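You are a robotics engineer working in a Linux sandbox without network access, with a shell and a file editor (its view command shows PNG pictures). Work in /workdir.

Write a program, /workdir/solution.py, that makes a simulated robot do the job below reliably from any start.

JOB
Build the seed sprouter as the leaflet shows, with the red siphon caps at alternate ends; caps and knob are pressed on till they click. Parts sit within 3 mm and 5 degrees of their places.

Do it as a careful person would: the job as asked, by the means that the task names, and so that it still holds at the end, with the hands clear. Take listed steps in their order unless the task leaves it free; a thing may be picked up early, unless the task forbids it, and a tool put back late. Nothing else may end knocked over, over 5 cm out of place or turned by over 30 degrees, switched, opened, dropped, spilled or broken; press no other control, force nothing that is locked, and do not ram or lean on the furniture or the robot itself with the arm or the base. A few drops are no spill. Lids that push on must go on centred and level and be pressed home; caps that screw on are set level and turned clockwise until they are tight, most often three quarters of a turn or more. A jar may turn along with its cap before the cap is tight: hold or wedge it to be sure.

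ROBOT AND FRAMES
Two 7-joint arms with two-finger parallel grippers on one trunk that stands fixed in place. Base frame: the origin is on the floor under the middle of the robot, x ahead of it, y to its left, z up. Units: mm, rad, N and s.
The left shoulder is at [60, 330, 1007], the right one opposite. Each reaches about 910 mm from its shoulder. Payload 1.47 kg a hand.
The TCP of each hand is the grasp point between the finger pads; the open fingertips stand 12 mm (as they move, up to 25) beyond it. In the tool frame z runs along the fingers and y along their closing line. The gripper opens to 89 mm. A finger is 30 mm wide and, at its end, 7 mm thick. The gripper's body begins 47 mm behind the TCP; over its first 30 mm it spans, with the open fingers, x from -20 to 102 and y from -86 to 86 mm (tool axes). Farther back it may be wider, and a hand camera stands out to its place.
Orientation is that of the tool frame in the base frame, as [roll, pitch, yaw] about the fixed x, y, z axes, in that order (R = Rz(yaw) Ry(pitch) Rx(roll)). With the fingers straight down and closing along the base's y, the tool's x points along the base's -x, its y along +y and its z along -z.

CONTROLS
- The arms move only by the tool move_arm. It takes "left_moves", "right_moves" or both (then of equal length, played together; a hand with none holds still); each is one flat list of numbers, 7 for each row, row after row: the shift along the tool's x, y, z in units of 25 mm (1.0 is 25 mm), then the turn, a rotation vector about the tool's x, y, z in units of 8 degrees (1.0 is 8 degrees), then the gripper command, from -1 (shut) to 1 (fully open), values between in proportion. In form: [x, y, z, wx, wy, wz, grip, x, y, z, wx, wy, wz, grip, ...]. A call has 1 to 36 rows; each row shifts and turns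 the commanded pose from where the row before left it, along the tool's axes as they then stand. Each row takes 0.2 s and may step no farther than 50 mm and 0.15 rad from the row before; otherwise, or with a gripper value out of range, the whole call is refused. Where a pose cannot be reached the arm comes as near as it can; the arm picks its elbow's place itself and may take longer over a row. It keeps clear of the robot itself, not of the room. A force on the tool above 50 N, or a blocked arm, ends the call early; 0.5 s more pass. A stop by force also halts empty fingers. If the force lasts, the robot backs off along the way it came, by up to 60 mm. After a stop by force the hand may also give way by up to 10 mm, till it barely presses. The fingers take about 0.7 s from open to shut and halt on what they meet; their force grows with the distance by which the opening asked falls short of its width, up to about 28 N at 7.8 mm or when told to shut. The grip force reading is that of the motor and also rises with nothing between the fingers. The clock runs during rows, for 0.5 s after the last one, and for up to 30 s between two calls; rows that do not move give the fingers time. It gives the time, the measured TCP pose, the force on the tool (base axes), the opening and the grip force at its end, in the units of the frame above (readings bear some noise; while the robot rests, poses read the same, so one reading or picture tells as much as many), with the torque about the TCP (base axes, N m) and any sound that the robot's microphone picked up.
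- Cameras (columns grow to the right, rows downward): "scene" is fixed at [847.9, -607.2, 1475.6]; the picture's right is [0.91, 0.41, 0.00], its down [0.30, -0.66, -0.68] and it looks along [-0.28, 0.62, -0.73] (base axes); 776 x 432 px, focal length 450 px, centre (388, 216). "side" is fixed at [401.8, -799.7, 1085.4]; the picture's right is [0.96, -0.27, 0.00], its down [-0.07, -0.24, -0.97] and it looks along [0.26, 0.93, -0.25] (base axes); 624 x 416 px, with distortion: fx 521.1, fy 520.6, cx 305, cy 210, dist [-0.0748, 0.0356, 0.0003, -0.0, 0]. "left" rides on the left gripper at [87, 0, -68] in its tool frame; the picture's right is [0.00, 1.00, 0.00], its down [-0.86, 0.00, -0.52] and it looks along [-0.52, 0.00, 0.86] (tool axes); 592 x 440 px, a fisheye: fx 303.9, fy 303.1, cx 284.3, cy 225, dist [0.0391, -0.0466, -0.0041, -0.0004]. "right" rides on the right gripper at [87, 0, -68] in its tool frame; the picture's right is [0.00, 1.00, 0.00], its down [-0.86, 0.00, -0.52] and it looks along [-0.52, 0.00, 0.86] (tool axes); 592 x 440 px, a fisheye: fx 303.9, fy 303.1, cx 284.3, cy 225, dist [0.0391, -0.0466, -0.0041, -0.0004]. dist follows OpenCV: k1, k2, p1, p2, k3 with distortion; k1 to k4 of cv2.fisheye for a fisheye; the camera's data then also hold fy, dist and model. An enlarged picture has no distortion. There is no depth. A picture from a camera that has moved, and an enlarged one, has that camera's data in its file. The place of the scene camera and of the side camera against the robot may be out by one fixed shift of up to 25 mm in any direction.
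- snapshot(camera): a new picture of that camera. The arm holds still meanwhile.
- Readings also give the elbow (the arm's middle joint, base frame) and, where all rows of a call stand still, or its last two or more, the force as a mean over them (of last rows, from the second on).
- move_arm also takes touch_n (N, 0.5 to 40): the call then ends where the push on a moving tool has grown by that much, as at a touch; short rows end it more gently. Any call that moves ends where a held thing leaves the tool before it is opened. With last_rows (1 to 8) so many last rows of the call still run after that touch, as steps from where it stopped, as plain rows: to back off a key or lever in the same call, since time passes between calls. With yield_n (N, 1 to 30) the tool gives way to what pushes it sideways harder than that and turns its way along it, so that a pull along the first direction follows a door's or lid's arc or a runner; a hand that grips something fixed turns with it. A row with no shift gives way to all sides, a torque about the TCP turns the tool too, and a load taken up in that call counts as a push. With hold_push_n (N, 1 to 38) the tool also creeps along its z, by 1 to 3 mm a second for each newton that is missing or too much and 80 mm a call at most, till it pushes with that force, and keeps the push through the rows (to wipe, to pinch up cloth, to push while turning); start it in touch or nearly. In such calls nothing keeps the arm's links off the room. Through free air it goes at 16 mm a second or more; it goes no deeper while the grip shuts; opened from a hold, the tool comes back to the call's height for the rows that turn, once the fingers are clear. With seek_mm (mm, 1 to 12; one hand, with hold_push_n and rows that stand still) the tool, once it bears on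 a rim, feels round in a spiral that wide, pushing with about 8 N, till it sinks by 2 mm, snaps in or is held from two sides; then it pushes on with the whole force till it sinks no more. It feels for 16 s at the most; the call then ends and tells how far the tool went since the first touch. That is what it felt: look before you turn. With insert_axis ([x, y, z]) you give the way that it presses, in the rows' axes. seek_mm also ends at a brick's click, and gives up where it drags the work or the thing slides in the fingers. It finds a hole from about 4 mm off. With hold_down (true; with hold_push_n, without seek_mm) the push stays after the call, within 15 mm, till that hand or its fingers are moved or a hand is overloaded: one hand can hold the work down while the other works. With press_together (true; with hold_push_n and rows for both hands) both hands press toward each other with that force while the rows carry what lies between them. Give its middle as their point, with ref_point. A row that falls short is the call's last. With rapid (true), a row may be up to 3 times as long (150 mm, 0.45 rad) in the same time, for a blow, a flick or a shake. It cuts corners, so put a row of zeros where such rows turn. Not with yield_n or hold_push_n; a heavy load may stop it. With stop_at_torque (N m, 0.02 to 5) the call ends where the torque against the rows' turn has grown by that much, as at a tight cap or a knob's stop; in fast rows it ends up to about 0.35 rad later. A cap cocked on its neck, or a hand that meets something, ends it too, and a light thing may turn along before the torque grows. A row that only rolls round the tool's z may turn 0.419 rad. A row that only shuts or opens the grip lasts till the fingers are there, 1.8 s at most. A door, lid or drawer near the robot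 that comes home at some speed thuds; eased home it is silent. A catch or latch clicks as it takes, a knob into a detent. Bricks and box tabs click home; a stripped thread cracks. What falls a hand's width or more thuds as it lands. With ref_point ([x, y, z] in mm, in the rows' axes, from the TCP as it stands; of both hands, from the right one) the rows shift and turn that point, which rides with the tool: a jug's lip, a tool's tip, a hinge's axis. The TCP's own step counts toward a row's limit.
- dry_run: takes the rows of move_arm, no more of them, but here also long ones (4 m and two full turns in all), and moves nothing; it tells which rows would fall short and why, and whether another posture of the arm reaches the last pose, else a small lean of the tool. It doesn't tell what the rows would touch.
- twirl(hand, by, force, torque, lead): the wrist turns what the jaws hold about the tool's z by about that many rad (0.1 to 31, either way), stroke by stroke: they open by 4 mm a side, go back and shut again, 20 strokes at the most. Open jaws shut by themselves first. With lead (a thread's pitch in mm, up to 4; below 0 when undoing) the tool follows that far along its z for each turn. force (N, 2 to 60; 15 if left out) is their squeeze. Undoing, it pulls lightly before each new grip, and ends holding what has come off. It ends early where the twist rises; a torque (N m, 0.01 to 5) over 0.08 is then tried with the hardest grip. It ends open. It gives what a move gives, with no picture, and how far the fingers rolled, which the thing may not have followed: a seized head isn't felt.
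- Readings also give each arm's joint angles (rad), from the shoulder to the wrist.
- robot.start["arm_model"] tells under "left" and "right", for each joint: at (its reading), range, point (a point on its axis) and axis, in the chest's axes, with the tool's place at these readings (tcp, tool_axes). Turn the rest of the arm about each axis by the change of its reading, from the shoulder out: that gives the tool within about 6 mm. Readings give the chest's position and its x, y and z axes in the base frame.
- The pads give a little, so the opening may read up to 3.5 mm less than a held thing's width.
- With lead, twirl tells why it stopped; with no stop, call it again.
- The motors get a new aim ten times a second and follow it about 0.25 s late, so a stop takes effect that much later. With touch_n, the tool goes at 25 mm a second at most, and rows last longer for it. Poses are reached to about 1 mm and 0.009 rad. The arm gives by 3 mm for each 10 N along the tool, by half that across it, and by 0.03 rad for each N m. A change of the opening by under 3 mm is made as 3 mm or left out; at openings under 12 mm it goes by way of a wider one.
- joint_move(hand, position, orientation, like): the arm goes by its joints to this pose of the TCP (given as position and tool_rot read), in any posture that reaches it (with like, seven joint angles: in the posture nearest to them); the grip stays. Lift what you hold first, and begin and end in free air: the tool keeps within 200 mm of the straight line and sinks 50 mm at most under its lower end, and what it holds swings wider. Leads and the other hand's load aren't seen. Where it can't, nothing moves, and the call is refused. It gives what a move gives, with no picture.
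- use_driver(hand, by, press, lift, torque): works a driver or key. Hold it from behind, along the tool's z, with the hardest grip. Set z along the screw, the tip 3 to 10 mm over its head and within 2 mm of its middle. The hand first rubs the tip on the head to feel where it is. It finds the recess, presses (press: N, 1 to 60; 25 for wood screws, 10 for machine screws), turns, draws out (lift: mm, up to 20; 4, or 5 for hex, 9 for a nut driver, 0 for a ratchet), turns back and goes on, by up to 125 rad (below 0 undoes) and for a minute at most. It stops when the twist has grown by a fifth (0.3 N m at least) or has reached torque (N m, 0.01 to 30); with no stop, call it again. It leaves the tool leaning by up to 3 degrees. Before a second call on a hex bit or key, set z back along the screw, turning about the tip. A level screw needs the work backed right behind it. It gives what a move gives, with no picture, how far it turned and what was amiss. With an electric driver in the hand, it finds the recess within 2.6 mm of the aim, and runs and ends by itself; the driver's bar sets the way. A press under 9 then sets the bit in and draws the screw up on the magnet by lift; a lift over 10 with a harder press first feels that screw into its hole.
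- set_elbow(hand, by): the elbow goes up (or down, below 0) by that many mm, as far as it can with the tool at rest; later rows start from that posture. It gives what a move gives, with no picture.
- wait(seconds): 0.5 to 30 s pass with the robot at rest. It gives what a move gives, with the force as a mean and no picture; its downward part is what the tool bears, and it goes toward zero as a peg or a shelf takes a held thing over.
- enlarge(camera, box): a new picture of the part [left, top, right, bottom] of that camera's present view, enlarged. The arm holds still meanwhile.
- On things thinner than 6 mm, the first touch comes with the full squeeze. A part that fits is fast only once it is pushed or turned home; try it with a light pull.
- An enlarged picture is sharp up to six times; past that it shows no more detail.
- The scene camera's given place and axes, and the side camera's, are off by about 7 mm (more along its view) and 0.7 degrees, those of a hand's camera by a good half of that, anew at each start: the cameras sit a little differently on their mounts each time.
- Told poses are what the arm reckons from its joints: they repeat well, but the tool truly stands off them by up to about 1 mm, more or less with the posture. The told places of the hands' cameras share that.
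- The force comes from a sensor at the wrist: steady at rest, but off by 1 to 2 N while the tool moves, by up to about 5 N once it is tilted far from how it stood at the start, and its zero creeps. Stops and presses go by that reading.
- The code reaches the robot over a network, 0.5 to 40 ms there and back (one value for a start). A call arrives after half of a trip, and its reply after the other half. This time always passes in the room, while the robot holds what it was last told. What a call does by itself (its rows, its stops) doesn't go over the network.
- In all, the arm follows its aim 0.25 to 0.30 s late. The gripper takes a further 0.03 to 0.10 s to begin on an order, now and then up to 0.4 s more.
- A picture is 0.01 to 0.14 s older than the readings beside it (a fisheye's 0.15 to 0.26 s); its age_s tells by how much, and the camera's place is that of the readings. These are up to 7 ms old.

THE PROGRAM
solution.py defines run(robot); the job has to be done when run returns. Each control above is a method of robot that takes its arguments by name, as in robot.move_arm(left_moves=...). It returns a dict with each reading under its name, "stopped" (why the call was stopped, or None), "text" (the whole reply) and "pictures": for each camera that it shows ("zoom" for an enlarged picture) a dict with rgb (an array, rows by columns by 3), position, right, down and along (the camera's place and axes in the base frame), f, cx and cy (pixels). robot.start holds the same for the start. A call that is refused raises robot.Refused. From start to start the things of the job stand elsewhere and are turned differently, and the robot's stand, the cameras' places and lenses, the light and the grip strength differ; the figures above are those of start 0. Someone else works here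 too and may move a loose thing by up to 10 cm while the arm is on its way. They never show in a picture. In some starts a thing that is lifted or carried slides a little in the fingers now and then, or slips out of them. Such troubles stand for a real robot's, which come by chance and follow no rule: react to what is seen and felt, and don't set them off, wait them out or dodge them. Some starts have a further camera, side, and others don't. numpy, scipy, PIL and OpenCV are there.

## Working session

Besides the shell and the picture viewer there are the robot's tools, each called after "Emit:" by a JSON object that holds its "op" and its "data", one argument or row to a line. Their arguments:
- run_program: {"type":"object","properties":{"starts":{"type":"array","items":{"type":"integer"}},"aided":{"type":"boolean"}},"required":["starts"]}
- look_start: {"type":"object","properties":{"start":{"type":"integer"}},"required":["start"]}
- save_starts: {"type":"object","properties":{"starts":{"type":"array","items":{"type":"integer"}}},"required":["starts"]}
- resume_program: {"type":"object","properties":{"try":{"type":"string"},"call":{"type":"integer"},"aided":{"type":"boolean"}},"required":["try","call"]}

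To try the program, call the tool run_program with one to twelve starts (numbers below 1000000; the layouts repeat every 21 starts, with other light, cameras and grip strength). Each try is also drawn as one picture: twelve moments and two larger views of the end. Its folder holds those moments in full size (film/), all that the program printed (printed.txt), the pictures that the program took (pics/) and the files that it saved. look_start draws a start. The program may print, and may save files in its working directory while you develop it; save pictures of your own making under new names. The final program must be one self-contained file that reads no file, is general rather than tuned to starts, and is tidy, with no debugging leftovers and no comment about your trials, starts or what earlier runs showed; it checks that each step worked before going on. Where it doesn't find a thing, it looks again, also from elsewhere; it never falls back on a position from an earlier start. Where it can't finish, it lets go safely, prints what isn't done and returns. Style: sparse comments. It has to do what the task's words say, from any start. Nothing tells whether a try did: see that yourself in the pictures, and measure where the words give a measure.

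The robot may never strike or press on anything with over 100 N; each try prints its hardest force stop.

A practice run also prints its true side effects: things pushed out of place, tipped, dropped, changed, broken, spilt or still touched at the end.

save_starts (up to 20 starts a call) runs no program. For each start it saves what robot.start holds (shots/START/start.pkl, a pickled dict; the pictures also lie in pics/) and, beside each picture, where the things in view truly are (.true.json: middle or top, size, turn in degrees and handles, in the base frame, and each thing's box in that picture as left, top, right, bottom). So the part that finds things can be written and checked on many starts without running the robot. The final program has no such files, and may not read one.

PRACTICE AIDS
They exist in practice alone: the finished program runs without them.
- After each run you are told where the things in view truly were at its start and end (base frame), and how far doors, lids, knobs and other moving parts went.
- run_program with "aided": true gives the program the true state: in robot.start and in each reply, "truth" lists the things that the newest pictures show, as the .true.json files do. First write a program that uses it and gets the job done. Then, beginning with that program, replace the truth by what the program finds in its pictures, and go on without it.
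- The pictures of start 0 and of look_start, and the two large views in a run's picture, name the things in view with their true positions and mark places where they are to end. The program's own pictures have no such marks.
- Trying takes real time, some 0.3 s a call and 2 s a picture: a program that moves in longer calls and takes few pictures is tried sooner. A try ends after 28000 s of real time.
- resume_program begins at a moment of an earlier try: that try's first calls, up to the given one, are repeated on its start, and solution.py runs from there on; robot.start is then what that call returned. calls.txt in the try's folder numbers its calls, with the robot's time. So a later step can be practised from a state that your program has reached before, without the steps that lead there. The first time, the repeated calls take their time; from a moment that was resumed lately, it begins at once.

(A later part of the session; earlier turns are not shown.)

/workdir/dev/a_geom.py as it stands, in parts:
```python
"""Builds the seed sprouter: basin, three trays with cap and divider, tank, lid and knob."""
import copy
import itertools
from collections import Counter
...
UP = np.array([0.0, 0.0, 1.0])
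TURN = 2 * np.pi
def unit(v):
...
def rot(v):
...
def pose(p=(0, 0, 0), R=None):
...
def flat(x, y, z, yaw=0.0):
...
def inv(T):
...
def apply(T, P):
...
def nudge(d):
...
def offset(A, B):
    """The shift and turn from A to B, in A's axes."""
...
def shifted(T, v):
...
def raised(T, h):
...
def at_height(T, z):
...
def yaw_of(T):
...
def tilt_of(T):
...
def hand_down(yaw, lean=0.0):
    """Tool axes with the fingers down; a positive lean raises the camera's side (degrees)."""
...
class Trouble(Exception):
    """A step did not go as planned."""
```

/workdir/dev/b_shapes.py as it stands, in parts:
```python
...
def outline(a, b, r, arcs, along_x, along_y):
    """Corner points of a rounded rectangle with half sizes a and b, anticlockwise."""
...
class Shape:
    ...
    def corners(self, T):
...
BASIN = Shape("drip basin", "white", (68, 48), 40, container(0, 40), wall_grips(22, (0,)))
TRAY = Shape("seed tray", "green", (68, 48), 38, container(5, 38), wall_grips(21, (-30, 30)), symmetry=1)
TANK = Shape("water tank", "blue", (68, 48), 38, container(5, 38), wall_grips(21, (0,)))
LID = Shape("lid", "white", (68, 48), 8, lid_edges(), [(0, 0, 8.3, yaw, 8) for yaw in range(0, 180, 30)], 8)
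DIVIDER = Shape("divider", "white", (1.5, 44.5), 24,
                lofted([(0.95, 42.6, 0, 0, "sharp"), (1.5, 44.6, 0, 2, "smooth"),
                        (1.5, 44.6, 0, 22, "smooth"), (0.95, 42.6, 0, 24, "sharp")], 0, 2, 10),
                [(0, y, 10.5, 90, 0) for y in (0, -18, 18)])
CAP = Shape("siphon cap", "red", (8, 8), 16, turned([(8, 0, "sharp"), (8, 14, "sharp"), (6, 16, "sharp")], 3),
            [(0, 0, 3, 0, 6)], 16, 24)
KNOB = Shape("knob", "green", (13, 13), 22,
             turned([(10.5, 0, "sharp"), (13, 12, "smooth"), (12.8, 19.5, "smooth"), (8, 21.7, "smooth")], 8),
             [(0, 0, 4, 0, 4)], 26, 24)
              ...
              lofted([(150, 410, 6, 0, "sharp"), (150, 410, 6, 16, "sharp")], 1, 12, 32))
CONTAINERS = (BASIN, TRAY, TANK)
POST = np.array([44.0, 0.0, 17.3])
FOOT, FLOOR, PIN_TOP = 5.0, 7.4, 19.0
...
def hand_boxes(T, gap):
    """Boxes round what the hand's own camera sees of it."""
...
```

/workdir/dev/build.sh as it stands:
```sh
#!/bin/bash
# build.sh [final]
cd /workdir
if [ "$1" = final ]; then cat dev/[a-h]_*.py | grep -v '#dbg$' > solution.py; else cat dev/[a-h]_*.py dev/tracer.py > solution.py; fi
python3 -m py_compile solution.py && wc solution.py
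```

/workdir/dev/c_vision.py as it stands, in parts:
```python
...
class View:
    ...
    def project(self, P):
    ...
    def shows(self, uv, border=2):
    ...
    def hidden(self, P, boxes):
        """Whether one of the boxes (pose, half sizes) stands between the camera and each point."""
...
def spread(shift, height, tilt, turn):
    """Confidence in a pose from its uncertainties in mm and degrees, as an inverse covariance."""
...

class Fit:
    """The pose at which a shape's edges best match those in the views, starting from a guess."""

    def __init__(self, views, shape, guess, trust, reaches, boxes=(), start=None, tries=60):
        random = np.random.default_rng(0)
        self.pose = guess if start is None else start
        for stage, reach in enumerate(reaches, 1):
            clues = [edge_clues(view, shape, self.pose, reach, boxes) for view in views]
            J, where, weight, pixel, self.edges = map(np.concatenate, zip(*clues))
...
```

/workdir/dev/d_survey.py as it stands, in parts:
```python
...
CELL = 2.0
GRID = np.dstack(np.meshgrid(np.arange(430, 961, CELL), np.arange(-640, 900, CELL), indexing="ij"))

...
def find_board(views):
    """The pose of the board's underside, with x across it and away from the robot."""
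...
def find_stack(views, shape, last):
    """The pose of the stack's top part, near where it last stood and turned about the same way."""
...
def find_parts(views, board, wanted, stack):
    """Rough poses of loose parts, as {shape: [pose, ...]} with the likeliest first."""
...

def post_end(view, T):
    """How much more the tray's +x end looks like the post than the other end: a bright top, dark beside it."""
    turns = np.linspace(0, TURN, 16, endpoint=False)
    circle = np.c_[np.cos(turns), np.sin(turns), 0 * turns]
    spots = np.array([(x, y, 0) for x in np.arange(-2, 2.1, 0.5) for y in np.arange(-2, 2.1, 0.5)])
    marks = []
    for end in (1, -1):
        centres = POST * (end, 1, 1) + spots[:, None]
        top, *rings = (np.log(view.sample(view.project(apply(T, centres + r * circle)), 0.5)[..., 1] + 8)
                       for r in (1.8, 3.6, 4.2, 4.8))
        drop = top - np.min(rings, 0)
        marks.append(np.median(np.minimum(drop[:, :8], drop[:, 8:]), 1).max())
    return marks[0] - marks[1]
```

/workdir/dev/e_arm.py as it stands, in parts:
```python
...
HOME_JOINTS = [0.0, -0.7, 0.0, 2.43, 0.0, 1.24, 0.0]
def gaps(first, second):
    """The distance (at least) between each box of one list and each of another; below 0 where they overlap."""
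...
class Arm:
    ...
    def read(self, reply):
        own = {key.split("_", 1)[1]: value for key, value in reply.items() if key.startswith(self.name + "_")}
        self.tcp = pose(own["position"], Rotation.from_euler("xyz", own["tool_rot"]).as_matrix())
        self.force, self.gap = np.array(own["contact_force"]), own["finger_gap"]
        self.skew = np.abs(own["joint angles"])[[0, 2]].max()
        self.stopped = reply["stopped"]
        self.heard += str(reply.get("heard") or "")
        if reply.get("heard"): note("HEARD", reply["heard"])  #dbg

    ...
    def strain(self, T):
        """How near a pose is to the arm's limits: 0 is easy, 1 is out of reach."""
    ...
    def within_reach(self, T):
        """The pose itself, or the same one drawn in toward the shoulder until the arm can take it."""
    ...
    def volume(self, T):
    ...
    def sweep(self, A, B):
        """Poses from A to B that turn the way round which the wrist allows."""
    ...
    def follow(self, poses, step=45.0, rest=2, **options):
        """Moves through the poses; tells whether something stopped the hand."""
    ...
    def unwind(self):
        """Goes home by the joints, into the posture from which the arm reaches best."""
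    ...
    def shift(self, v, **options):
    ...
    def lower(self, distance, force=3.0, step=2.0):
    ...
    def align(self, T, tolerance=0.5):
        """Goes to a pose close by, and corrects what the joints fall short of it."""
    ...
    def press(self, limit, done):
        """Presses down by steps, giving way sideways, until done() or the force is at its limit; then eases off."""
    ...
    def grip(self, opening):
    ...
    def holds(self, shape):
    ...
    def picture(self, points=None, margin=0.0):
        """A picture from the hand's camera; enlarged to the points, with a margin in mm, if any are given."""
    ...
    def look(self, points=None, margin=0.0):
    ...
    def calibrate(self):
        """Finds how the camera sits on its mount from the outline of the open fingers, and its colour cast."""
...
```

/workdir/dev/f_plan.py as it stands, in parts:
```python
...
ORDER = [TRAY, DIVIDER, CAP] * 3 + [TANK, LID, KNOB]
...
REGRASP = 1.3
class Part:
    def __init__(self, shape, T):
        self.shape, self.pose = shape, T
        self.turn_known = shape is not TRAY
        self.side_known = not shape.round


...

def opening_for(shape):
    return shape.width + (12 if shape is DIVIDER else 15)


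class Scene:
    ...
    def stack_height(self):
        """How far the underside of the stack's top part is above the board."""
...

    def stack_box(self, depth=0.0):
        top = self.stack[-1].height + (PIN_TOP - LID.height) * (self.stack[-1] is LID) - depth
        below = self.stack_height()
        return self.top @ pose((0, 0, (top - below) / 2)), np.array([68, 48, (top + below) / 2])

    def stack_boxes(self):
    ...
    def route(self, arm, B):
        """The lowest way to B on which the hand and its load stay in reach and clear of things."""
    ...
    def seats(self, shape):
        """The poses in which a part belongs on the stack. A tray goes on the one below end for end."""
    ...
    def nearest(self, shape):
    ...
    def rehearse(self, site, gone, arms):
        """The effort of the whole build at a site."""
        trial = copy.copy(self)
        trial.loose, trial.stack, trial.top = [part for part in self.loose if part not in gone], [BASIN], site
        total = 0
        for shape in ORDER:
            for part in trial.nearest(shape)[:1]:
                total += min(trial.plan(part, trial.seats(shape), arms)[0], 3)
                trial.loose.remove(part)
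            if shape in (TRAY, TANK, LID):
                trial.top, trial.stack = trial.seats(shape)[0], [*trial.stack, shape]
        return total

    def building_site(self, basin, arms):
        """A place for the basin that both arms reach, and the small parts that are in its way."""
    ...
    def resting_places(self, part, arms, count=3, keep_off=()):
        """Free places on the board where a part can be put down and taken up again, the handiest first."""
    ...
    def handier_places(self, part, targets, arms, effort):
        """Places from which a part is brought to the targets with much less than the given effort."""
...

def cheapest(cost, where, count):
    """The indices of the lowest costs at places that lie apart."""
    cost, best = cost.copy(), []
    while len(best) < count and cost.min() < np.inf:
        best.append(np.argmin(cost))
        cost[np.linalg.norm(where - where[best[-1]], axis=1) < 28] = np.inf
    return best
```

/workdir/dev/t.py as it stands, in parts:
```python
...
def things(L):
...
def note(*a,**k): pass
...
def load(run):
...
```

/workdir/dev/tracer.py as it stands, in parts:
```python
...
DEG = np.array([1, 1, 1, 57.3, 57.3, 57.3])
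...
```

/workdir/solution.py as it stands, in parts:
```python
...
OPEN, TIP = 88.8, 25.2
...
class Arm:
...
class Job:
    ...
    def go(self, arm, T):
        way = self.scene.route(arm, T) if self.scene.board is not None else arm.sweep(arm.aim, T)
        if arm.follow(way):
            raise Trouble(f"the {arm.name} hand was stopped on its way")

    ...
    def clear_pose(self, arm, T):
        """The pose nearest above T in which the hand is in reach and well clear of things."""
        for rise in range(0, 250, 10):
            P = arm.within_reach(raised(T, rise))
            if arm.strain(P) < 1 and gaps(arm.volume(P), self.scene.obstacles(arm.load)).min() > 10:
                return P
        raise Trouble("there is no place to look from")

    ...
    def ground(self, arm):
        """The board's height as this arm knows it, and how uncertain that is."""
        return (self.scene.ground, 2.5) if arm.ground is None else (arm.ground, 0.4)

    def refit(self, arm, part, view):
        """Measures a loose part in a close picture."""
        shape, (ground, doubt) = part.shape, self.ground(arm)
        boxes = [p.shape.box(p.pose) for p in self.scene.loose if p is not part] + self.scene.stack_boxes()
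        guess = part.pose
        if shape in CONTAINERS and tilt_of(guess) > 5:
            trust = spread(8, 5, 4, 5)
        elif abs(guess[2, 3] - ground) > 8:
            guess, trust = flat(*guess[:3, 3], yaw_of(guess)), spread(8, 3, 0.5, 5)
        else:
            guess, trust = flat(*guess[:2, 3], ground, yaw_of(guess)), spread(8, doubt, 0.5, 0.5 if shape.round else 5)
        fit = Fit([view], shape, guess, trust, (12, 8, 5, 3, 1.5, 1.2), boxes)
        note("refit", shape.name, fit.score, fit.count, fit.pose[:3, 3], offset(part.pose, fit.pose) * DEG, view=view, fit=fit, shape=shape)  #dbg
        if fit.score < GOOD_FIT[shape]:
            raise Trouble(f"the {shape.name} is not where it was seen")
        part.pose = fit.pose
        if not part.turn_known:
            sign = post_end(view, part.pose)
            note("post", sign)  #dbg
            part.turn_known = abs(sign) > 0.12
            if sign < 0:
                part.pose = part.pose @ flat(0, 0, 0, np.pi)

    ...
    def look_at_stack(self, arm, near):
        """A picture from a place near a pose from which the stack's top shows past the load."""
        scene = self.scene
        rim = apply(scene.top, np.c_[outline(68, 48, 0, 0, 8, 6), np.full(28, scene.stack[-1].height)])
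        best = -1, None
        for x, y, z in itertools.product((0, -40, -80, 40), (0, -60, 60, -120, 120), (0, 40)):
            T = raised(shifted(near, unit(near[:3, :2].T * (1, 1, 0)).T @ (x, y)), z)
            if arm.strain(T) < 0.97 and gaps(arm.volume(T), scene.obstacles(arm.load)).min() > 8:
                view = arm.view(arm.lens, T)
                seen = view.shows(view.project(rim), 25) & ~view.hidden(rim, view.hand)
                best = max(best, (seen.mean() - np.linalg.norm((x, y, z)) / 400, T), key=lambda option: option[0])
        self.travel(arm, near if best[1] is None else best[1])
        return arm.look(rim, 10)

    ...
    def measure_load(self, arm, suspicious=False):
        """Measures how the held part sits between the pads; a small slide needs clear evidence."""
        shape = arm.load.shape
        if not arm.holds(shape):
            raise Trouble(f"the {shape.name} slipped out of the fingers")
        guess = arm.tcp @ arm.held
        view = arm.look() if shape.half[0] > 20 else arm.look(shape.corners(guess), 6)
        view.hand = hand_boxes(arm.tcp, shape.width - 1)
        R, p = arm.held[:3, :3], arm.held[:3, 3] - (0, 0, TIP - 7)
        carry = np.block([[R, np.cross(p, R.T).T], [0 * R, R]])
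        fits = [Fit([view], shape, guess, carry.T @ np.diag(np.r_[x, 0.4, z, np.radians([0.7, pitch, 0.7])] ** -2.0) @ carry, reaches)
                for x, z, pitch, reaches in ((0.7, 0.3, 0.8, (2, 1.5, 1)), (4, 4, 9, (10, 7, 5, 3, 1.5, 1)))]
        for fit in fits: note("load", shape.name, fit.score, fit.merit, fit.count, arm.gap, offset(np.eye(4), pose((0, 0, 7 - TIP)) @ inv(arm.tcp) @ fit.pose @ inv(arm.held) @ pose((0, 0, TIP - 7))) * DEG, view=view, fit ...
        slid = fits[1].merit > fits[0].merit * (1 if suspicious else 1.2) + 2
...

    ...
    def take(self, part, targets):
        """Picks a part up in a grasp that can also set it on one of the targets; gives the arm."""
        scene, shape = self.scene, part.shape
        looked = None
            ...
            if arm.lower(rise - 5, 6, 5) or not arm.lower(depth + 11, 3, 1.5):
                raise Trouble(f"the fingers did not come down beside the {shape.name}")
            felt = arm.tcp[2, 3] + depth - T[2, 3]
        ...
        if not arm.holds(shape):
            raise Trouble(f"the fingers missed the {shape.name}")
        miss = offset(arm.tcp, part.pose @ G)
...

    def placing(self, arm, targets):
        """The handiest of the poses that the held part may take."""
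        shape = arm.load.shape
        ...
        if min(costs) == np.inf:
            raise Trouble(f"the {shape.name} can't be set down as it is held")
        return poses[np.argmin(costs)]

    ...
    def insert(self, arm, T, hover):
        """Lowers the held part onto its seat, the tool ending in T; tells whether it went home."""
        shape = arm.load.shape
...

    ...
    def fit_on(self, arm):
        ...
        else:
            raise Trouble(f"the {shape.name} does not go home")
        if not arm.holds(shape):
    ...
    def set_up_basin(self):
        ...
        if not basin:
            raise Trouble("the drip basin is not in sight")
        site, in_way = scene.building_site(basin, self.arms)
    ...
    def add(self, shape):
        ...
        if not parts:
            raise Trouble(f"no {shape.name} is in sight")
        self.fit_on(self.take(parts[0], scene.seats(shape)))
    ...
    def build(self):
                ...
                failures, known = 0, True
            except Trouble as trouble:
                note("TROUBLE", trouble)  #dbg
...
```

```bash
cd /workdir/dev; grep -h " post " ../runs/00[89]*/notes.txt | awk '{print ($3<0?-$3:$3)}' | sort -n | head -12 | tr '\n' ' '; cat > g_job.py <<'E'


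# The job.

OVERLOOKS = np.array([(-110, -340), (-10, -220), (-110, -80), (-110, 80), (0, 200), (-110, 340), (0, 450)])
DITHER = ((0, 0, 0), (0, 0, 0), (1.3, 0, 0), (-1.3, 0, 0), (0, 1.3, 0), (0, -1.3, 0))
GOOD_FIT = 0.28


class Job:
    def __init__(self, robot):
        self.robot = robot
        self.arms = [Arm(robot, "right"), Arm(robot, "left")]
        self.scene = Scene()
        self.done = []
        self.doubtful = []

    # Moving.

    def go(self, arm, T):
        way = self.scene.route(arm, T) if self.scene.board is not None else arm.sweep(arm.aim, T)
        if arm.follow(way):
            raise Trouble(f"the {arm.name} hand was stopped on its way")

    def go_home(self, arm):
        if np.linalg.norm(arm.aim[:3, 3] - arm.home[:3, 3]) > 20:
            try:
                self.go(arm, arm.home)
            except Trouble:
                if arm.stopped or arm.tcp[2, 3] < self.scene.skyline() + 70:
                    raise
                arm.unwind()
        if arm.skew > 0.5:
            arm.unwind()

    def travel(self, arm, T):
        for other in self.arms:
            if other is not arm or arm.skew > 1.5:
                self.go_home(other)
        self.go(arm, T)

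    def clear_pose(self, arm, T):
        """The pose nearest above T in which the hand is in reach and well clear of things."""
        for rise in range(0, 250, 10):
            P = arm.within_reach(raised(T, rise))
            if arm.strain(P) < 1 and gaps(arm.volume(P), self.scene.obstacles(arm.load)).min() > 10:
                return P
        raise Trouble("there is no place to look from")

    def nearer_arm(self, xy):
        return min(self.arms, key=lambda arm: np.linalg.norm(arm.shoulder[:2] - xy))

    # Looking.

    def overlook(self, xy, arm=None):
        arm = arm or self.nearer_arm(xy)
        R = hand_down(180, 31)
        arm.opening = OPEN
        self.travel(arm, arm.within_reach(pose((*xy, 1130) - R @ arm.mount[:3, 3], R)))
        if not arm.calibrated:
            arm.calibrated = arm.calibrate()
        return arm.look()

    def survey(self):
        """Looks the table over, twice if need be, and finds the stack and the parts that are still to be fitted."""
        scene, views = self.scene, []
        wanted = Counter([BASIN, *ORDER]) - Counter(self.done)
        if scene.board is None:
            views = [self.overlook((600, 300)), self.overlook((600, -200))]
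            scene.board = find_board(views)
        for places in (OVERLOOKS, OVERLOOKS[::-1] * (-1, 1) - (110, 70)):
            for x, y in places:
                xy = apply(scene.board, (x, y, 0))[:2]
                if all(np.linalg.norm(view.eye[:2] - xy) > 60 for view in views):
                    views.append(self.overlook(xy))
            if scene.stack:
                scene.top = find_stack(views, scene.stack[-1], scene.top)
            found = find_parts(views, scene.board, wanted, scene.stack_box() if scene.stack else None)
            if all(len(found[shape]) >= wanted[shape] for shape in wanted):
                break
        for poses in found.values():
            poses.sort(key=lambda T: sum(np.linalg.norm(T[:2, 3] - xy) < 12 for xy in self.doubtful))
        scene.loose = [Part(shape, T) for shape, poses in found.items() for T in poses[:wanted[shape]]]
        note("survey", scene.board[:3, 3], {s.name: [T[:3, 3].round() for T in v] for s, v in found.items()})  #dbg
        if not scene.holders:
            scene.holders = [(at_height(T, scene.ground + 4), np.array([6.0, 38, 4])) for T in found[DIVIDER][:3]]

    def ground(self, arm):
        """The board's height as this arm knows it, and how uncertain that is."""
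        return (self.scene.ground, 2.5) if arm.ground is None else (arm.ground, 0.4)

    def refit(self, arm, part, view):
        """Measures a loose part in a close picture."""
        shape, (ground, doubt) = part.shape, self.ground(arm)
        boxes = [p.shape.box(p.pose) for p in self.scene.loose if p is not part] + self.scene.stack_boxes()
        if abs(part.floor - ground) > 8:
            ground, doubt = part.floor, 3
        if shape.round:
            fit = fit_round(view, shape, part.pose, ground, doubt, boxes, part.known)
        elif shape in CONTAINERS and tilt_of(part.pose) > 5:
            fit = Fit([view], shape, part.pose, spread(8, 5, 4, 5), CLOSE, boxes)
        else:
            fit = Fit([view], shape, flat(*part.pose[:2, 3], ground, yaw_of(part.pose)), spread(8, doubt, 0.5, 5), CLOSE, boxes)
        note("refit", shape.name, fit.score, fit.count, fit.pose[:3, 3], offset(part.pose, fit.pose) * DEG, view=view, fit=fit, shape=shape)  #dbg
        if fit.score < GOOD_FIT:
            self.doubtful.append(part.pose[:2, 3])
            raise Trouble(f"the {shape.name} is not where it was seen")
        part.pose = fit.pose
        if shape is TRAY and not part.known:
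            sign = post_end(view, part.pose)
            note("post", sign)  #dbg
            part.known = abs(sign) > 0.12
            if sign < 0:
                part.pose = part.pose @ flat(0, 0, 0, np.pi)
        else:
            part.known = True

    def inspect(self, arm, part, R, aside=0.0):
        """Looks at a loose part from close by, with the hand's axes at R."""
        shape = part.shape
        top = part.centre + UP * shape.height / 2
        distance = 60 if shape.round else 85 if shape is DIVIDER else 125
        arm.opening = opening_for(shape) if shape.round else 60 if shape is DIVIDER else OPEN
        self.travel(arm, self.clear_pose(arm, pose(top - R @ (aside + 12 * (not shape.round), 0, distance), R)))
        self.refit(arm, part, arm.look(shape.corners(part.pose), 14))

    def look_at_stack(self, arm, near):
        """A picture from a place near a pose from which the stack's top shows past the load."""
        scene = self.scene
        rim = apply(scene.top, np.c_[outline(68, 48, 0, 0, 8, 6), np.full(28, scene.stack[-1].height)])
        best = -1, None
        for x, y, z in itertools.product((0, -40, -80, 40), (0, -60, 60, -120, 120), (0, 40)):
            T = raised(shifted(near, unit(near[:3, :2].T * (1, 1, 0)).T @ (x, y)), z)
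            if arm.strain(T) < 0.97 and gaps(arm.volume(T), scene.obstacles(arm.load)).min() > 8:
                view = arm.view(arm.lens, T)
                seen = view.shows(view.project(rim), 25) & ~view.hidden(rim, view.hand)
                best = max(best, (seen.mean() - np.linalg.norm((x, y, z)) / 400, T), key=lambda option: option[0])
        self.travel(arm, near if best[1] is None else best[1])
        return arm.look(rim, 10)

    def fit_top(self, arm, view):
        scene, (ground, doubt) = self.scene, self.ground(arm)
        guess = flat(*scene.top[:2, 3], ground + scene.stack_height(), yaw_of(scene.top))
        fit = Fit([view], scene.stack[-1], guess, spread(5, doubt + 0.3, 0.3, 3), CLOSE[1:])
        note("stack", scene.stack[-1].name, fit.score, fit.count, fit.pose[:3, 3], offset(scene.top, fit.pose) * DEG, view=view, fit=fit, shape=scene.stack[-1])  #dbg
        if fit.score > 0.4:
            scene.top = flat(*fit.pose[:3, 3], yaw_of(fit.pose))
            if arm.axis is None or np.linalg.norm(arm.axis - scene.top[:2, 3]) > 5:
                arm.axis = scene.top[:2, 3]
        return fit.score > 0.4

    def seek_stack(self, arm):
        scene = self.scene
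        views = [self.overlook(scene.top[:2, 3] + (0, y), arm) for y in (-80, 80)]
        scene.top = find_stack(views, scene.stack[-1], scene.top)

    def measure_load(self, arm, suspicious=False):
        """Measures how the held part sits between the pads; a small slide needs clear evidence."""
        shape = arm.load.shape
        if not arm.holds(shape):
            raise Trouble(f"the {shape.name} slipped out of the fingers")
        guess = arm.tcp @ arm.held
        view = arm.look() if shape.half[0] > 20 else arm.look(shape.corners(guess), 6)
        view.hand = hand_boxes(arm.tcp, shape.width - 1)
        pinch = pose((0, 0, 7 - TIP)) @ arm.held
        fits = [Fit([view], shape, guess, seen_from(pinch, np.diag(np.r_[x, 0.4, z, np.radians([0.7, pitch, 0.7])] ** -2.0)), reaches)
                for x, z, pitch, reaches in ((0.7, 0.3, 0.8, (2, 1.5, 1)), (4, 4, 9, (10, 7, 5, 3, 1.5, 1)))]
        for fit in fits: note("load", shape.name, fit.score, fit.merit, fit.count, arm.gap, offset(np.eye(4), pose((0, 0, 7 - TIP)) @ inv(arm.tcp) @ fit.pose @ inv(arm.held) @ pose((0, 0, TIP - 7))) * DEG, view=view, fit=fit, shape=shape)  #dbg
        slid = fits[1].merit > fits[0].merit * (1 if suspicious else 1.2) + 2
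        if slid: note("SLID")  #dbg
        arm.held = inv(arm.tcp) @ fits[int(slid)].pose

    # Taking up and putting down.

    def grasp(self, arm, part, G):
        """Pinches a part with the tool at G in its frame, and lifts it. Beside a low one the fingers feel for the ground."""
        scene, shape, rise = self.scene, part.shape, 30
        note("take", shape.name, arm.name, 180 - tilt_of(part.pose @ G), (part.pose @ G)[:3, 3])  #dbg
        arm.opening = opening_for(shape)
        self.travel(arm, raised(part.pose @ G, rise))
        view = arm.look() if shape.half[0] > 20 else arm.look(shape.corners(part.pose), 6)
        self.refit(arm, part, view)
        T = part.pose @ G
        arm.align(raised(T, rise), 0.8)
        if shape.round or shape is LID:
            depth = lowest_tip(T) - part.floor - (LID.height if shape is LID else 0)
            if arm.lower(rise - 8, 6, 5) or not arm.lower(depth + 14, 3, 1.5):
                raise Trouble(f"the fingers did not come down beside the {shape.name}")
            felt = arm.tcp[2, 3] + depth - T[2, 3]
            note("felt", felt, part.floor + felt, arm.force)  #dbg
            if shape is CAP and not part.toppled and abs(part.floor + felt - scene.ground) < 6:
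                arm.ground = part.floor + felt
                self.refit(arm, part, view)
            T = at_height(part.pose @ G, T[2, 3] + felt)
            arm.align(T, 0.8)
        elif arm.lower(rise, 6, 5):
            raise Trouble(f"the fingers did not come down beside the {shape.name}")
        arm.grip(0)
        note("gripped", arm.gap, arm.force, offset(T, arm.tcp) * DEG)  #dbg
        if not arm.holds(shape):
            raise Trouble(f"the fingers missed the {shape.name}")
        miss = offset(arm.tcp, part.pose @ G)
        arm.load, arm.held = part, nudge(miss * (1, 0, 1, 0, 1, 0)) @ inv(G)
        if arm.shift(UP * (30 if shape.round else 40), step=10):
            raise Trouble(f"the {shape.name} did not come up")

    def take(self, part, targets, regrasp=True):
        """Picks a part up in a grasp that can also set it on one of the targets; gives the arm."""
        scene, looked = self.scene, []
        for attempt in range(14):
            effort, plan = (np.inf, None) if part.toppled else scene.plan(part, targets, self.arms)
            arm, G, P, _ = plan or (self.nearer_arm(part.centre[:2]), None, None, None)
            if arm not in looked or not part.known:
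                R = (P @ G)[:3, :3] if plan else hand_down(180, 20)
                self.inspect(arm, part, R, 15 * looked.count(arm))
                looked.append(arm)
                continue
            if part.toppled:
                self.tip(part)
                continue
            places = scene.handier_places(part, targets, self.arms, effort) if regrasp and effort > REGRASP else []
            if places:
                self.move(part, places)
                regrasp, looked = False, []
            elif plan:
                self.grasp(arm, part, inv(part.pose) @ P @ G)
                self.measure_load(arm)  #dbg
                return arm
            elif not (regrasp and self.make_room(part)):
                break
        raise Trouble(f"no grasp serves for the {part.shape.name}")

    def placing(self, arm, targets):
        """The handiest of the poses that the held part may take."""
        shape = arm.load.shape
        obstacles = self.scene.obstacles(arm.load)
        poses = [T @ S for T in targets for S in shape.turns]
        costs = [self.scene.effort(arm, T @ inv(arm.held), shape, 45, obstacles) for T in poses]
        if min(costs, default=np.inf) == np.inf:
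            raise Trouble(f"the {shape.name} can't be set down as it is held")
        return poses[np.argmin(costs)]

    def let_go(self, arm, rise):
        shape = arm.load.shape
        arm.load = None
        arm.grip(opening_for(shape))
        arm.shift(UP * rise, step=10)

    def set_down(self, arm, T):
        """Lowers the held part until it touches the board, the tool ending in T, and lets it go."""
        part = arm.load
        arm.align(raised(T, 30), 1.0)
        if arm.lower(20, 5, 5):
            self.scene.loose.append(Part(part.shape, T @ arm.held))
            raise Trouble(f"something is in the way of the {part.shape.name}")
        arm.lower(22)
        part.pose = arm.tcp @ arm.held
        note("put", part.pose[:3, 3], arm.force)  #dbg
        self.let_go(arm, 35)

    def put_down(self, arm, places):
        Q = self.placing(arm, places)
        self.travel(arm, raised(Q @ inv(arm.held), 40))
        self.measure_load(arm)
        self.set_down(arm, Q @ inv(arm.held))

    def move(self, part, places):
        self.put_down(self.take(part, places, False), places)

    def make_room(self, part):
        """Moves the nearest neighbour away from a part; tells whether there was one."""
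        scene, box = self.scene, part.shape.box(part.pose)
        apart = {other: gaps([box], [other.shape.box(other.pose)])[0, 0] for other in scene.loose
                 if other is not part and other.shape is not DIVIDER}
        for other in sorted(apart, key=apart.get):
            places = scene.resting_places(other, self.arms, keep_off=[box]) if apart[other] < 50 else []
            if places and scene.plan(other, places, self.arms)[1]:
                self.move(other, places)
                return True
        return False

    def tip(self, part):
        """Turns a cap or knob that isn't upright by a quarter, or brings it to a place where that can be done."""
        arm, A, B = self.scene.tipping(part, self.arms)
        self.grasp(arm, part, inv(part.pose) @ A)
        self.travel(arm, raised(B, 40))
        self.set_down(arm, B)
        part.pose, part.known = flat(*part.centre[:2], self.scene.ground), False

    # Fitting.

    def insert(self, arm, T, hover):
        """Lowers the held part onto its seat, the tool ending in T; tells whether it went home."""
        shape = arm.load.shape
        entry = {CAP: 15, DIVIDER: 34, KNOB: 15}.get(shape, 10)
        self.travel(arm, raised(T, hover))
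        arm.align(raised(T, hover), 1.0)
        if arm.lower(hover - entry, 5, 5):
            return False
        arm.align(raised(T, entry))
        arm.heard = ""

        def seated():
            return arm.tcp[2, 3] - T[2, 3] < (3.5 if shape.round else 2)

        def clicked():
            return "snap" in arm.heard or "click" in arm.heard

        touched = arm.lower(entry + 7, 4, 1.5)
        note("touch", shape.name, arm.tcp[:3, 3] - T[:3, 3], arm.force)  #dbg
        if not (touched and (seated() or arm.press(12 if shape.round else 5, seated))):
            return False
        home = not shape.round or arm.press(34, clicked)
        note("pressed", shape.name, home, arm.tcp[:3, 3] - T[:3, 3], arm.force)  #dbg
        return home

    def fit_on(self, arm):
        """Sets the held part in its place on the stack; gives that place."""
        scene, shape = self.scene, arm.load.shape
        hover = {CAP: 45, DIVIDER: 48, KNOB: 28}.get(shape, 30)
        for attempt, dither in enumerate(DITHER):
            Q = self.placing(arm, scene.seats(shape))
            seat = inv(scene.top) @ Q
            if not self.fit_top(arm, self.look_at_stack(arm, raised(Q @ inv(arm.held), hover))):
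                self.seek_stack(next(other for other in self.arms if other is not arm))
                continue
            self.measure_load(arm, attempt > 0)
            Q = scene.top @ seat
            T = Q @ inv(arm.held) @ pose(dither)
            if self.insert(arm, T, hover) and arm.holds(shape):
                if shape in STACKED:
                    plumb = np.r_[np.clip(arm.axis - scene.top[:2, 3], -1.5, 1.5), 0]
                    note("plumb", plumb)  #dbg
                    Q = shifted(Q, plumb)
                    arm.align(at_height(Q @ inv(arm.held), arm.tcp[2, 3]), 0.4)
                self.let_go(arm, hover)
                return Q
            note("RETRY")  #dbg
            arm.follow([at_height(arm.aim, T[2, 3] + hover)], step=10)
        raise Trouble(f"the {shape.name} does not go home")

    def check(self, arm, part):
        """Looks whether a part that was let go has stayed on its seat, and notes where it is if not."""
        scene, shape, seat = self.scene, part.shape, part.pose
        boxes = scene.stack_boxes()[1:] if shape not in STACKED else []
        trust = spread(3, 3, 3, 3) if shape in STACKED else spread(1.5, 1.5, 1, 1)
        if shape in STACKED:
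            scene.top, scene.stack = seat, [*scene.stack, shape]
        for rise in (20, 60):
            view = self.look_at_stack(arm, raised(arm.aim, rise))
            fit = Fit([view], shape, seat, trust, CLOSE[2:], boxes)
            miss = offset(seat, fit.pose) * np.r_[1, 1, 1, [57.3] * 3]
            note("check", shape.name, fit.score, fit.count, miss, view=view, fit=fit, shape=shape)  #dbg
            if fit.score > 0.2 and np.abs(miss).max() < 3.5:
                return True
        if shape in STACKED:
            scene.stack = scene.stack[:-1]
            scene.top = raised(seat, FOOT - scene.stack[-1].height) @ flat(0, 0, 0, np.pi)
        if fit.score < GOOD_FIT:
            raise Trouble(f"the {shape.name} did not stay in its place")
        part.pose = fit.pose
        return False

    # The steps.

    def set_up_basin(self):
        scene = self.scene
        basin = next((part for part in scene.loose if part.shape is BASIN), None)
        if not basin:
            raise Trouble("the drip basin is not in sight")
        site, in_way = scene.building_site(basin, self.arms)
        for part in in_way:
            self.move(part, scene.resting_places(part, self.arms, keep_off=[BASIN.box(site)]))
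        self.put_down(self.take(basin, [site]), [site])
        scene.loose.remove(basin)
        scene.stack, scene.top = [BASIN], flat(*basin.pose[:3, 3], yaw_of(basin.pose))

    def add(self, shape):
        scene = self.scene
        part = next(iter(scene.nearest(shape)), None)
        if not part:
            raise Trouble(f"no {shape.name} is in sight")
        for _ in range(2):
            arm = self.take(part, scene.seats(shape))
            part.pose = self.fit_on(arm)
            scene.loose.remove(part)
            if self.check(arm, part):
                return
            scene.loose.append(part)
        raise Trouble(f"the {shape.name} does not stay in its place")

    def put_away(self, arm):
        """Frees a hand of its load: a divider goes back into its holder, other parts onto the board."""
        part = arm.load
        if part.shape is DIVIDER:
            for dither in DITHER:
                self.measure_load(arm, True)
                T = part.pose @ inv(arm.held) @ pose(dither)
                if self.insert(arm, T, 48):
                    break
                arm.follow([at_height(arm.aim, T[2, 3] + 48)], step=10)
            arm.lower(55)
            self.let_go(arm, 35)
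        else:
            self.put_down(arm, self.scene.resting_places(part, [arm], 12))

    def free_hands(self):
        for arm in self.arms:
            if arm.load and not arm.holds(arm.load.shape):
                arm.load = None
            if not arm.load and arm.gap < 60:
                arm.grip(max(arm.gap + 8, arm.opening))
            if arm.aim[2, 3] < 1000:
                arm.follow([arm.within_reach(raised(arm.aim, 40))], step=10)
            if arm.load:
                self.put_away(arm)

    def build(self):
        steps = [BASIN, *ORDER]
        failures, known = 0, False
        while len(self.done) < len(steps):
            shape = steps[len(self.done)]
            try:
                if not known:
                    self.free_hands()
                    self.survey()
                known = False
                if shape is BASIN:
                    self.set_up_basin()
                else:
                    self.add(shape)
                self.done.append(shape)
                failures, known = 0, True
            except (Trouble, self.robot.Refused) as trouble:
                note("TROUBLE", trouble)  #dbg
                print("trouble:", trouble)  #dbg
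                failures += 1
                if failures > 4:
                    left = ", ".join(shape.name for shape in steps[len(self.done):])
                    print(f"Stopped, as {trouble}. Not fitted: {left}.")
                    return

    def withdraw(self):
        for step in (self.free_hands, self.free_hands, *(functools.partial(self.go_home, arm) for arm in self.arms)):
            with contextlib.suppress(Trouble, self.robot.Refused):
                step()


def run(robot):
    job = Job(robot)
    job.build()
    job.withdraw()
E
python3 - <<'E'
def sub(f,a,b):
    s=open(f).read(); assert s.count(a)==1,(f,a,s.count(a)); open(f,'w').write(s.replace(a,b))
sub('a_geom.py','import copy\n','import contextlib\nimport copy\nimport functools\n')
sub('b_shapes.py','CONTAINERS = (BASIN, TRAY, TANK)\n','CONTAINERS, STACKED = (BASIN, TRAY, TANK), (TRAY, TANK, LID)\n')
sub('c_vision.py','''class Fit:''','''def seen_from(T, trust):
    """The confidence in a part's pose, given that in the pose of a frame in which the part is at T."""
    R, p = T[:3, :3], T[:3, 3]
    carry = np.block([[R, np.cross(p, R.T).T], [0 * R, R]])
    return carry.T @ trust @ carry


class Fit:''')
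sub('d_survey.py','''GRID = np''','''CLOSE = (12, 8, 5, 3, 1.5, 1.2)
GRID = np''')
sub('d_survey.py','''def post_end(''','''def fit_round(view, shape, last, ground, doubt, boxes, side_known):
    """Fits a cap or knob that stands upright, stands on its head or lies on its side."""
    x, y, _ = apply(last, shape.middle)
    axes = [np.eye(3), rot((np.pi, 0, 0)), *(rot(UP * yaw) @ rot((0, np.pi / 2, 0)) for yaw in np.arange(8) * TURN / 8)]
    if side_known:
        axes = [last[:3, :3] if tilt_of(last) > 45 else flat(0, 0, 0, yaw_of(last))[:3, :3]]
    fits = []
    for R in axes:
        lying = abs(R[2, 2]) < 0.7
        frame = pose((x, y, ground + shape.half[0 if lying else 2]))
        guess = frame @ pose(R=R) @ pose(-shape.middle)
        trust = spread(8, doubt, 3, 5 if side_known else 20) if lying else spread(8, doubt, 0.5, 0.5)
        trust = seen_from(inv(frame) @ guess, trust) + np.diag([0, 0, 0, 0, 0, 1e4])
        fits.append(Fit([view], shape, guess, trust, CLOSE, boxes))
    if len(fits) > 1: note("sides", np.array([f.score * 100 for f in fits]), np.array([f.merit for f in fits]))  #dbg
    return max(fits, key=lambda fit: fit.score + 0.08 * (fit is fits[0]))


def post_end(''')
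sub('f_plan.py','''        self.turn_known = shape is not TRAY
        self.side_known = not shape.round
''','''        self.known = False

    @property
    def centre(self):
        return apply(self.pose, self.shape.middle)

    @property
    def toppled(self):
        return tilt_of(self.pose) > 45

    @property
    def floor(self):
        """The height of what the part rests on."""
        return self.centre[2] - self.shape.half[0 if 45 < tilt_of(self.pose) < 135 else 2]
''')
sub('f_plan.py','''def opening_for(''','''def tool_round(centre, height, yaw, lean):
    """The tool's pose that pinches the middle of a small part, at a height over the ground, from any side."""
    R, sin, cos = hand_down(yaw, lean), np.sin(np.radians(abs(lean))), np.cos(np.radians(lean))
    along = np.clip(PAD - (height - 1 - 3 * cos) / (sin + 1e-6), 0, 10)
    depth = (height - 1 - (PAD - along) * sin) / cos
    return pose(centre - R @ (-np.sign(lean) * along, 0, TIP - depth), R)


def lowest_tip(T):
    return apply(T, [(-PAD, 0, TIP), (PAD, 0, TIP)])[:, 2].min()


def opening_for(''')
sub('f_plan.py','''    def stack_box(self, depth''','''    def skyline(self):
        """A height that nothing on the board reaches."""
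        return -np.inf if self.board is None else self.ground + self.stack_height() + BASIN.height

    def stack_box(self, depth''')
sub('f_plan.py','''            if shape in (TRAY, TANK, LID):''','''            if shape in STACKED:''')
sub('f_plan.py','''def cheapest(''','''XXX
def cheapest(''')
sub('f_plan.py','''

XXX
''','''
    def tipping(self, part, arms):
        """An arm and the tool's poses to take up a toppled cap or knob and to set it down turned toward upright."""
        shape, obstacles, height = part.shape, self.obstacles(part), part.centre[2] - part.floor
        heading = np.degrees(np.arctan2(part.pose[1, 2], part.pose[0, 2]))
        places = [T[:3, 3] + shape.middle for T in self.resting_places(part, arms, 10)]
        best = np.inf, None
        for arm, (first, last) in itertools.product(arms, ((47, -28), (-28, 47), (0, 0), (24, 24))):
            yaws = range(0, 360, 15) if tilt_of(part.pose) > 135 else [heading + 180 * (first < last)]
            takes = [tool_round(part.centre, height, yaw + 180 * turn, first) for yaw in yaws for turn in {0, first == last}]
            costs = [self.effort(arm, A, shape, 45, obstacles) + 6 * (first == last) for A in takes]
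            if min(costs) >= best[0]:
                continue
            A = takes[np.argmin(costs)]
            for centre, yaw in itertools.product(places, range(0, 360, 30)):
                B = pose(centre, hand_down(yaw, last)) @ pose(-apply(inv(A), part.centre))
                B = raised(B, max(0, self.ground - lowest_tip(B)))
                ends = [B, *(tool_round(centre, shape.half[2], yaw, lean) for lean in {first, last} if part.toppled)]
                cost = min(costs) + sum(self.effort(arm, T, shape, 45, obstacles) for T in ends)
                if cost < best[0]:
                    best = cost, (arm, A, B)
        if not best[1]:
            raise Trouble(f"the {shape.name} lies where it can't be set upright")
        return best[1]


''')
E
./build.sh
```

```text
0.12 0.30 0.32 0.35 0.36 0.40 0.44 0.44 0.45 0.46 0.46 0.46  1575  9492 74240 solution.py
```

```bash
cd /workdir/dev; cat > /tmp/sub.py <<'E'
def sub(f,a,b):
    f='/workdir/dev/'+f
    s=open(f).read(); assert s.count(a)==1,(f,a,s.count(a)); open(f,'w').write(s.replace(a,b))
E
python3 - <<'E'
exec(open('/tmp/sub.py').read())
sub('f_plan.py','''                ends = [B, *(tool_round(centre, shape.half[2], yaw, lean) for lean in {first, last} if part.toppled)]
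''','''                ends = [B, tool_round(centre, shape.half[0], yaw, first)] if len(yaws) > 1 else [B]
''')
sub('g_job.py','15 * looked.count(arm)','15 * (looked.count(arm) % 3)')
sub('g_job.py','''            if not arm.load and arm.gap < 60:
                arm.grip(max(arm.gap + 8, arm.opening))
            if arm.aim[2, 3] < 1000:
                arm.follow([arm.within_reach(raised(arm.aim, 40))], step=10)
''','''            with contextlib.suppress(Trouble):
                if not arm.load and arm.opening == 0:
                    arm.grip(min(arm.gap + 12, OPEN))
                if arm.aim[2, 3] < 1000:
                    arm.follow([arm.within_reach(raised(arm.aim, 40))], step=10)
''')
sub('e_arm.py','''        self.skew = np.abs(own["joint angles"])[[0, 2]].max()
''','''        self.skew = np.abs(np.subtract(own["joint angles"], HOME_JOINTS))
''')
sub('g_job.py','if arm.skew > 0.5:','if arm.skew.max() > 0.5:')
sub('g_job.py','or arm.skew > 1.5:','or arm.skew[[0, 2]].max() > 1.5:')
sub('g_job.py','''        if scene.board is None:
            views =''','''        if scene.board is None:
            for arm in self.arms:
                self.go_home(arm)
            views =''')
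sub('g_job.py','''        boxes = scene.stack_boxes()[1:] if shape not in STACKED else []
        trust = spread(3, 3, 3, 3) if shape in STACKED else spread(1.5, 1.5, 1, 1)
        if shape in STACKED:
            scene.top, scene.stack = seat, [*scene.stack, shape]
''','''        before = scene.top, scene.stack
        if shape in STACKED:
            scene.top, scene.stack = seat, [*scene.stack, shape]
            boxes, trust, limit = [], spread(3, 3, 3, 3), 2.8
        else:
            boxes, trust, limit = scene.stack_boxes()[1:], spread(2, 1.5, 1, 1), 4.5
''')
sub('g_job.py','''            miss = offset(seat, fit.pose) * np.r_[1, 1, 1, [57.3] * 3]
            note("check", shape.name, fit.score, fit.count, miss, view=view, fit=fit, shape=shape)  #dbg
            if fit.score > 0.2 and np.abs(miss).max() < 3.5:
                return True
        if shape in STACKED:
            scene.stack = scene.stack[:-1]
            scene.top = raised(seat, FOOT - scene.stack[-1].height) @ flat(0, 0, 0, np.pi)
''','''            note("check", shape.name, fit.score, fit.count, offset(seat, fit.pose) * DEG, view=view, fit=fit, shape=shape)  #dbg
            if fit.score > 0.2 and max(fit.pose[2, 3] - seat[2, 3], tilt_of(fit.pose)) < limit:
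                return True
        scene.top, scene.stack = before
''')
E
./build.sh
```

```text
 1577  9484 74300 solution.py
```

Emit:
{"op": "run_program", "data": {
  "starts": [14,16,9],
  "aided": true
}}

```text
start 14: the program ran to its end; ended at 1048 s after 673 calls; force stops 0; side effects: jar cloth on the floor; jar cloth was pushed out of place; picture: runs/013_start14/film.png
truly, at the start (base frame, mm): drip basin middle [593.0, 179.0, 776.0], turned 147.0 degrees; seed tray middle [740.0, 338.0, 775.0], turned -90.0 degrees; divider middle [734.0, -100.0, 768.0], turned -90.0 degrees; seed tray middle [610.0, 338.0, 775.0], turned -90.0 degrees; divider middle [734.0, -145.0, 768.0], turned -90.0 degrees; seed tray middle [761.0, 593.0, 773.0], turned 124.0 degrees; divider middle [734.0, -190.0, 768.0], turned -90.0 degrees; water tank middle [588.0, 514.0, 775.0], turned 78.0 degrees; sprouter lid middle [734.0, 2.0, 765.0], turned -90.0 degrees; siphon cap middle [546.0, 15.0, 764.0], turned -180.0 degrees; siphon cap middle [570.0, -29.0, 764.0], turned 147.0 degrees; siphon cap middle [611.0, -112.0, 764.0], turned -74.0 degrees; lid knob middle [741.0, -288.0, 751.0], turned 155.0 degrees; sprouter board middle [674.0, 170.0, 752.0], turned -90.0 degrees; checked napkin middle [720.0, -342.0, 761.0], its own corners [[728.0, -298.0, 741.0], [617.0, -320.0, 742.0], [745.0, -350.0, 780.0], [809.0, -396.0, 741.0]], 27% lying open
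truly, at the end (base frame, mm): drip basin middle [581.0, 79.0, 776.0], turned 90.0 degrees; seed tray middle [583.0, 80.0, 843.0], turned 90.0 degrees; divider middle [583.0, 80.0, 809.0], turned -90.0 degrees; seed tray middle [582.0, 80.0, 810.0], turned -90.0 degrees; divider middle [583.0, 79.0, 842.0], turned -90.0 degrees; seed tray middle [583.0, 79.0, 876.0], turned -90.0 degrees; divider middle [584.0, 79.0, 875.0], turned -90.0 degrees; water tank middle [584.0, 79.0, 909.0], turned 90.0 degrees; sprouter lid middle [584.0, 78.0, 931.0], turned -90.0 degrees; siphon cap middle [583.0, 124.0, 838.0], turned 103.0 degrees; siphon cap middle [582.0, 36.0, 805.0], turned 147.0 degrees; siphon cap middle [584.0, 35.0, 871.0], turned -14.0 degrees; lid knob middle [584.0, 78.0, 942.0], turned -6.0 degrees
truly, parts that move: door lever turns from 0 (shut) to 40 (open) degrees: -0 at the start, -0 to -0 on the way, -0 at the end
trouble: the siphon cap is not where it was seen
trouble: the knob does not go home
trouble: the knob is not where it was seen
trouble: the fingers missed the knob
calls 673 pictures 158 cpu 55

start 16: the program ran to its end; ended at 639 s after 424 calls; force stops 0; side effects: none; picture: runs/013_start16/film.png
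truly, at the start (base frame, mm): drip basin middle [675.0, 181.0, 776.0], turned 179.0 degrees; seed tray middle [740.0, 381.0, 775.0], turned -90.0 degrees; divider middle [735.0, -57.0, 768.0], turned -90.0 degrees; seed tray middle [610.0, 381.0, 775.0], turned -90.0 degrees; divider middle [735.0, -102.0, 768.0], turned -90.0 degrees; seed tray middle [795.0, 590.0, 775.0], turned 60.0 degrees; divider middle [736.0, -147.0, 768.0], turned -90.0 degrees; water tank middle [599.0, 637.0, 772.0], turned -170.0 degrees; sprouter lid middle [735.0, 45.0, 765.0], turned -90.0 degrees; siphon cap middle [550.0, 119.0, 764.0], turned -154.0 degrees; siphon cap middle [559.0, 40.0, 764.0], turned -60.0 degrees; siphon cap middle [637.0, -60.0, 764.0], turned 33.0 degrees; lid knob middle [666.0, -193.0, 767.0], turned -11.0 degrees; sprouter board middle [675.0, 213.0, 752.0], turned -90.0 degrees; checked napkin middle [720.0, -292.0, 761.0], its own corners [[727.0, -247.0, 741.0], [617.0, -270.0, 742.0], [745.0, -300.0, 780.0], [809.0, -346.0, 741.0]], 27% lying open
truly, at the end (base frame, mm): drip basin middle [580.0, -27.0, 776.0], turned 90.0 degrees; seed tray middle [579.0, -27.0, 843.0], turned 90.0 degrees; divider middle [579.0, -26.0, 809.0], turned -90.0 degrees; seed tray middle [580.0, -27.0, 810.0], turned -90.0 degrees; divider middle [579.0, -26.0, 842.0], turned -90.0 degrees; seed tray middle [579.0, -27.0, 876.0], turned -90.0 degrees; divider middle [580.0, -27.0, 875.0], turned -90.0 degrees; water tank middle [578.0, -28.0, 909.0], turned 90.0 degrees; sprouter lid middle [578.0, -28.0, 931.0], turned -90.0 degrees; siphon cap middle [580.0, -71.0, 805.0], turned -109.0 degrees; siphon cap middle [579.0, 17.0, 838.0], turned -105.0 degrees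; siphon cap middle [579.0, -71.0, 871.0], turned -58.0 degrees; lid knob middle [578.0, -28.0, 942.0], turned 19.0 degrees; sprouter board middle [675.0, 213.0, 752.0], turned -90.0 degrees
truly, parts that move: door lever turns from 0 (shut) to 40 (open) degrees: -0 at the start, -0 to -0 on the way, -0 at the end
trouble: the siphon cap is not where it was seen
calls 424 pictures 110 cpu 31

start 9: the program ran to its end; ended at 691 s after 412 calls; force stops 0; side effects: none; picture: runs/013_start9/film.png
truly, at the start (base frame, mm): drip basin middle [729.0, 120.0, 776.0], turned -90.0 degrees; seed tray middle [740.0, 288.0, 775.0], turned -90.0 degrees; divider middle [734.0, -150.0, 768.0], turned -90.0 degrees; seed tray middle [586.0, 274.0, 775.0], turned 160.0 degrees; divider middle [734.0, -195.0, 768.0], turned -90.0 degrees; seed tray middle [835.0, 478.0, 772.0], turned 76.0 degrees; divider middle [734.0, -240.0, 768.0], turned -90.0 degrees; water tank middle [666.0, 515.0, 775.0], turned -111.0 degrees; sprouter lid middle [734.0, -48.0, 765.0], turned -90.0 degrees; siphon cap middle [587.0, -14.0, 764.0], turned -168.0 degrees; siphon cap middle [561.0, -79.0, 764.0], turned -53.0 degrees; siphon cap middle [632.0, -110.0, 764.0], turned -21.0 degrees; lid knob middle [642.0, -161.0, 767.0], turned -74.0 degrees; sprouter board middle [674.0, 120.0, 752.0], turned -90.0 degrees
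truly, at the end (base frame, mm): drip basin middle [579.0, 102.0, 776.0], turned -90.0 degrees; seed tray middle [578.0, 102.0, 843.0], turned -90.0 degrees; divider middle [579.0, 101.0, 809.0], turned -90.0 degrees; seed tray middle [578.0, 102.0, 810.0], turned 90.0 degrees; divider middle [578.0, 102.0, 842.0], turned -90.0 degrees; seed tray middle [578.0, 103.0, 876.0], turned 90.0 degrees; divider middle [578.0, 103.0, 875.0], turned -90.0 degrees; water tank middle [666.0, 515.0, 775.0], turned -111.0 degrees; sprouter lid middle [734.0, -48.0, 765.0], turned -90.0 degrees; siphon cap middle [614.0, 122.0, 805.0], turned 14.0 degrees; siphon cap middle [579.0, 146.0, 805.0], turned 30.0 degrees; siphon cap middle [578.0, 58.0, 838.0], turned 9.0 degrees; lid knob middle [642.0, -161.0, 767.0], turned -74.0 degrees; door lever middle [389.0, 772.0, 1021.0], turned to -0.0 degrees (shut 0.0, open 40.0)
truly, parts that move: door lever turns from 0 (shut) to 40 (open) degrees: -0 at the start, -0 to -0 on the way, -0 at the end
trouble: the siphon cap slipped out of the fingers
trouble: the siphon cap is not where it was seen
trouble: the siphon cap is not where it was seen
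trouble: the siphon cap is not where it was seen
trouble: the siphon cap is not where it was seen
trouble: the siphon cap is not where it was seen
Stopped, as the siphon cap is not where it was seen. Not fitted: siphon cap, water tank, lid, knob.
calls 412 pictures 120 cpu 59
```

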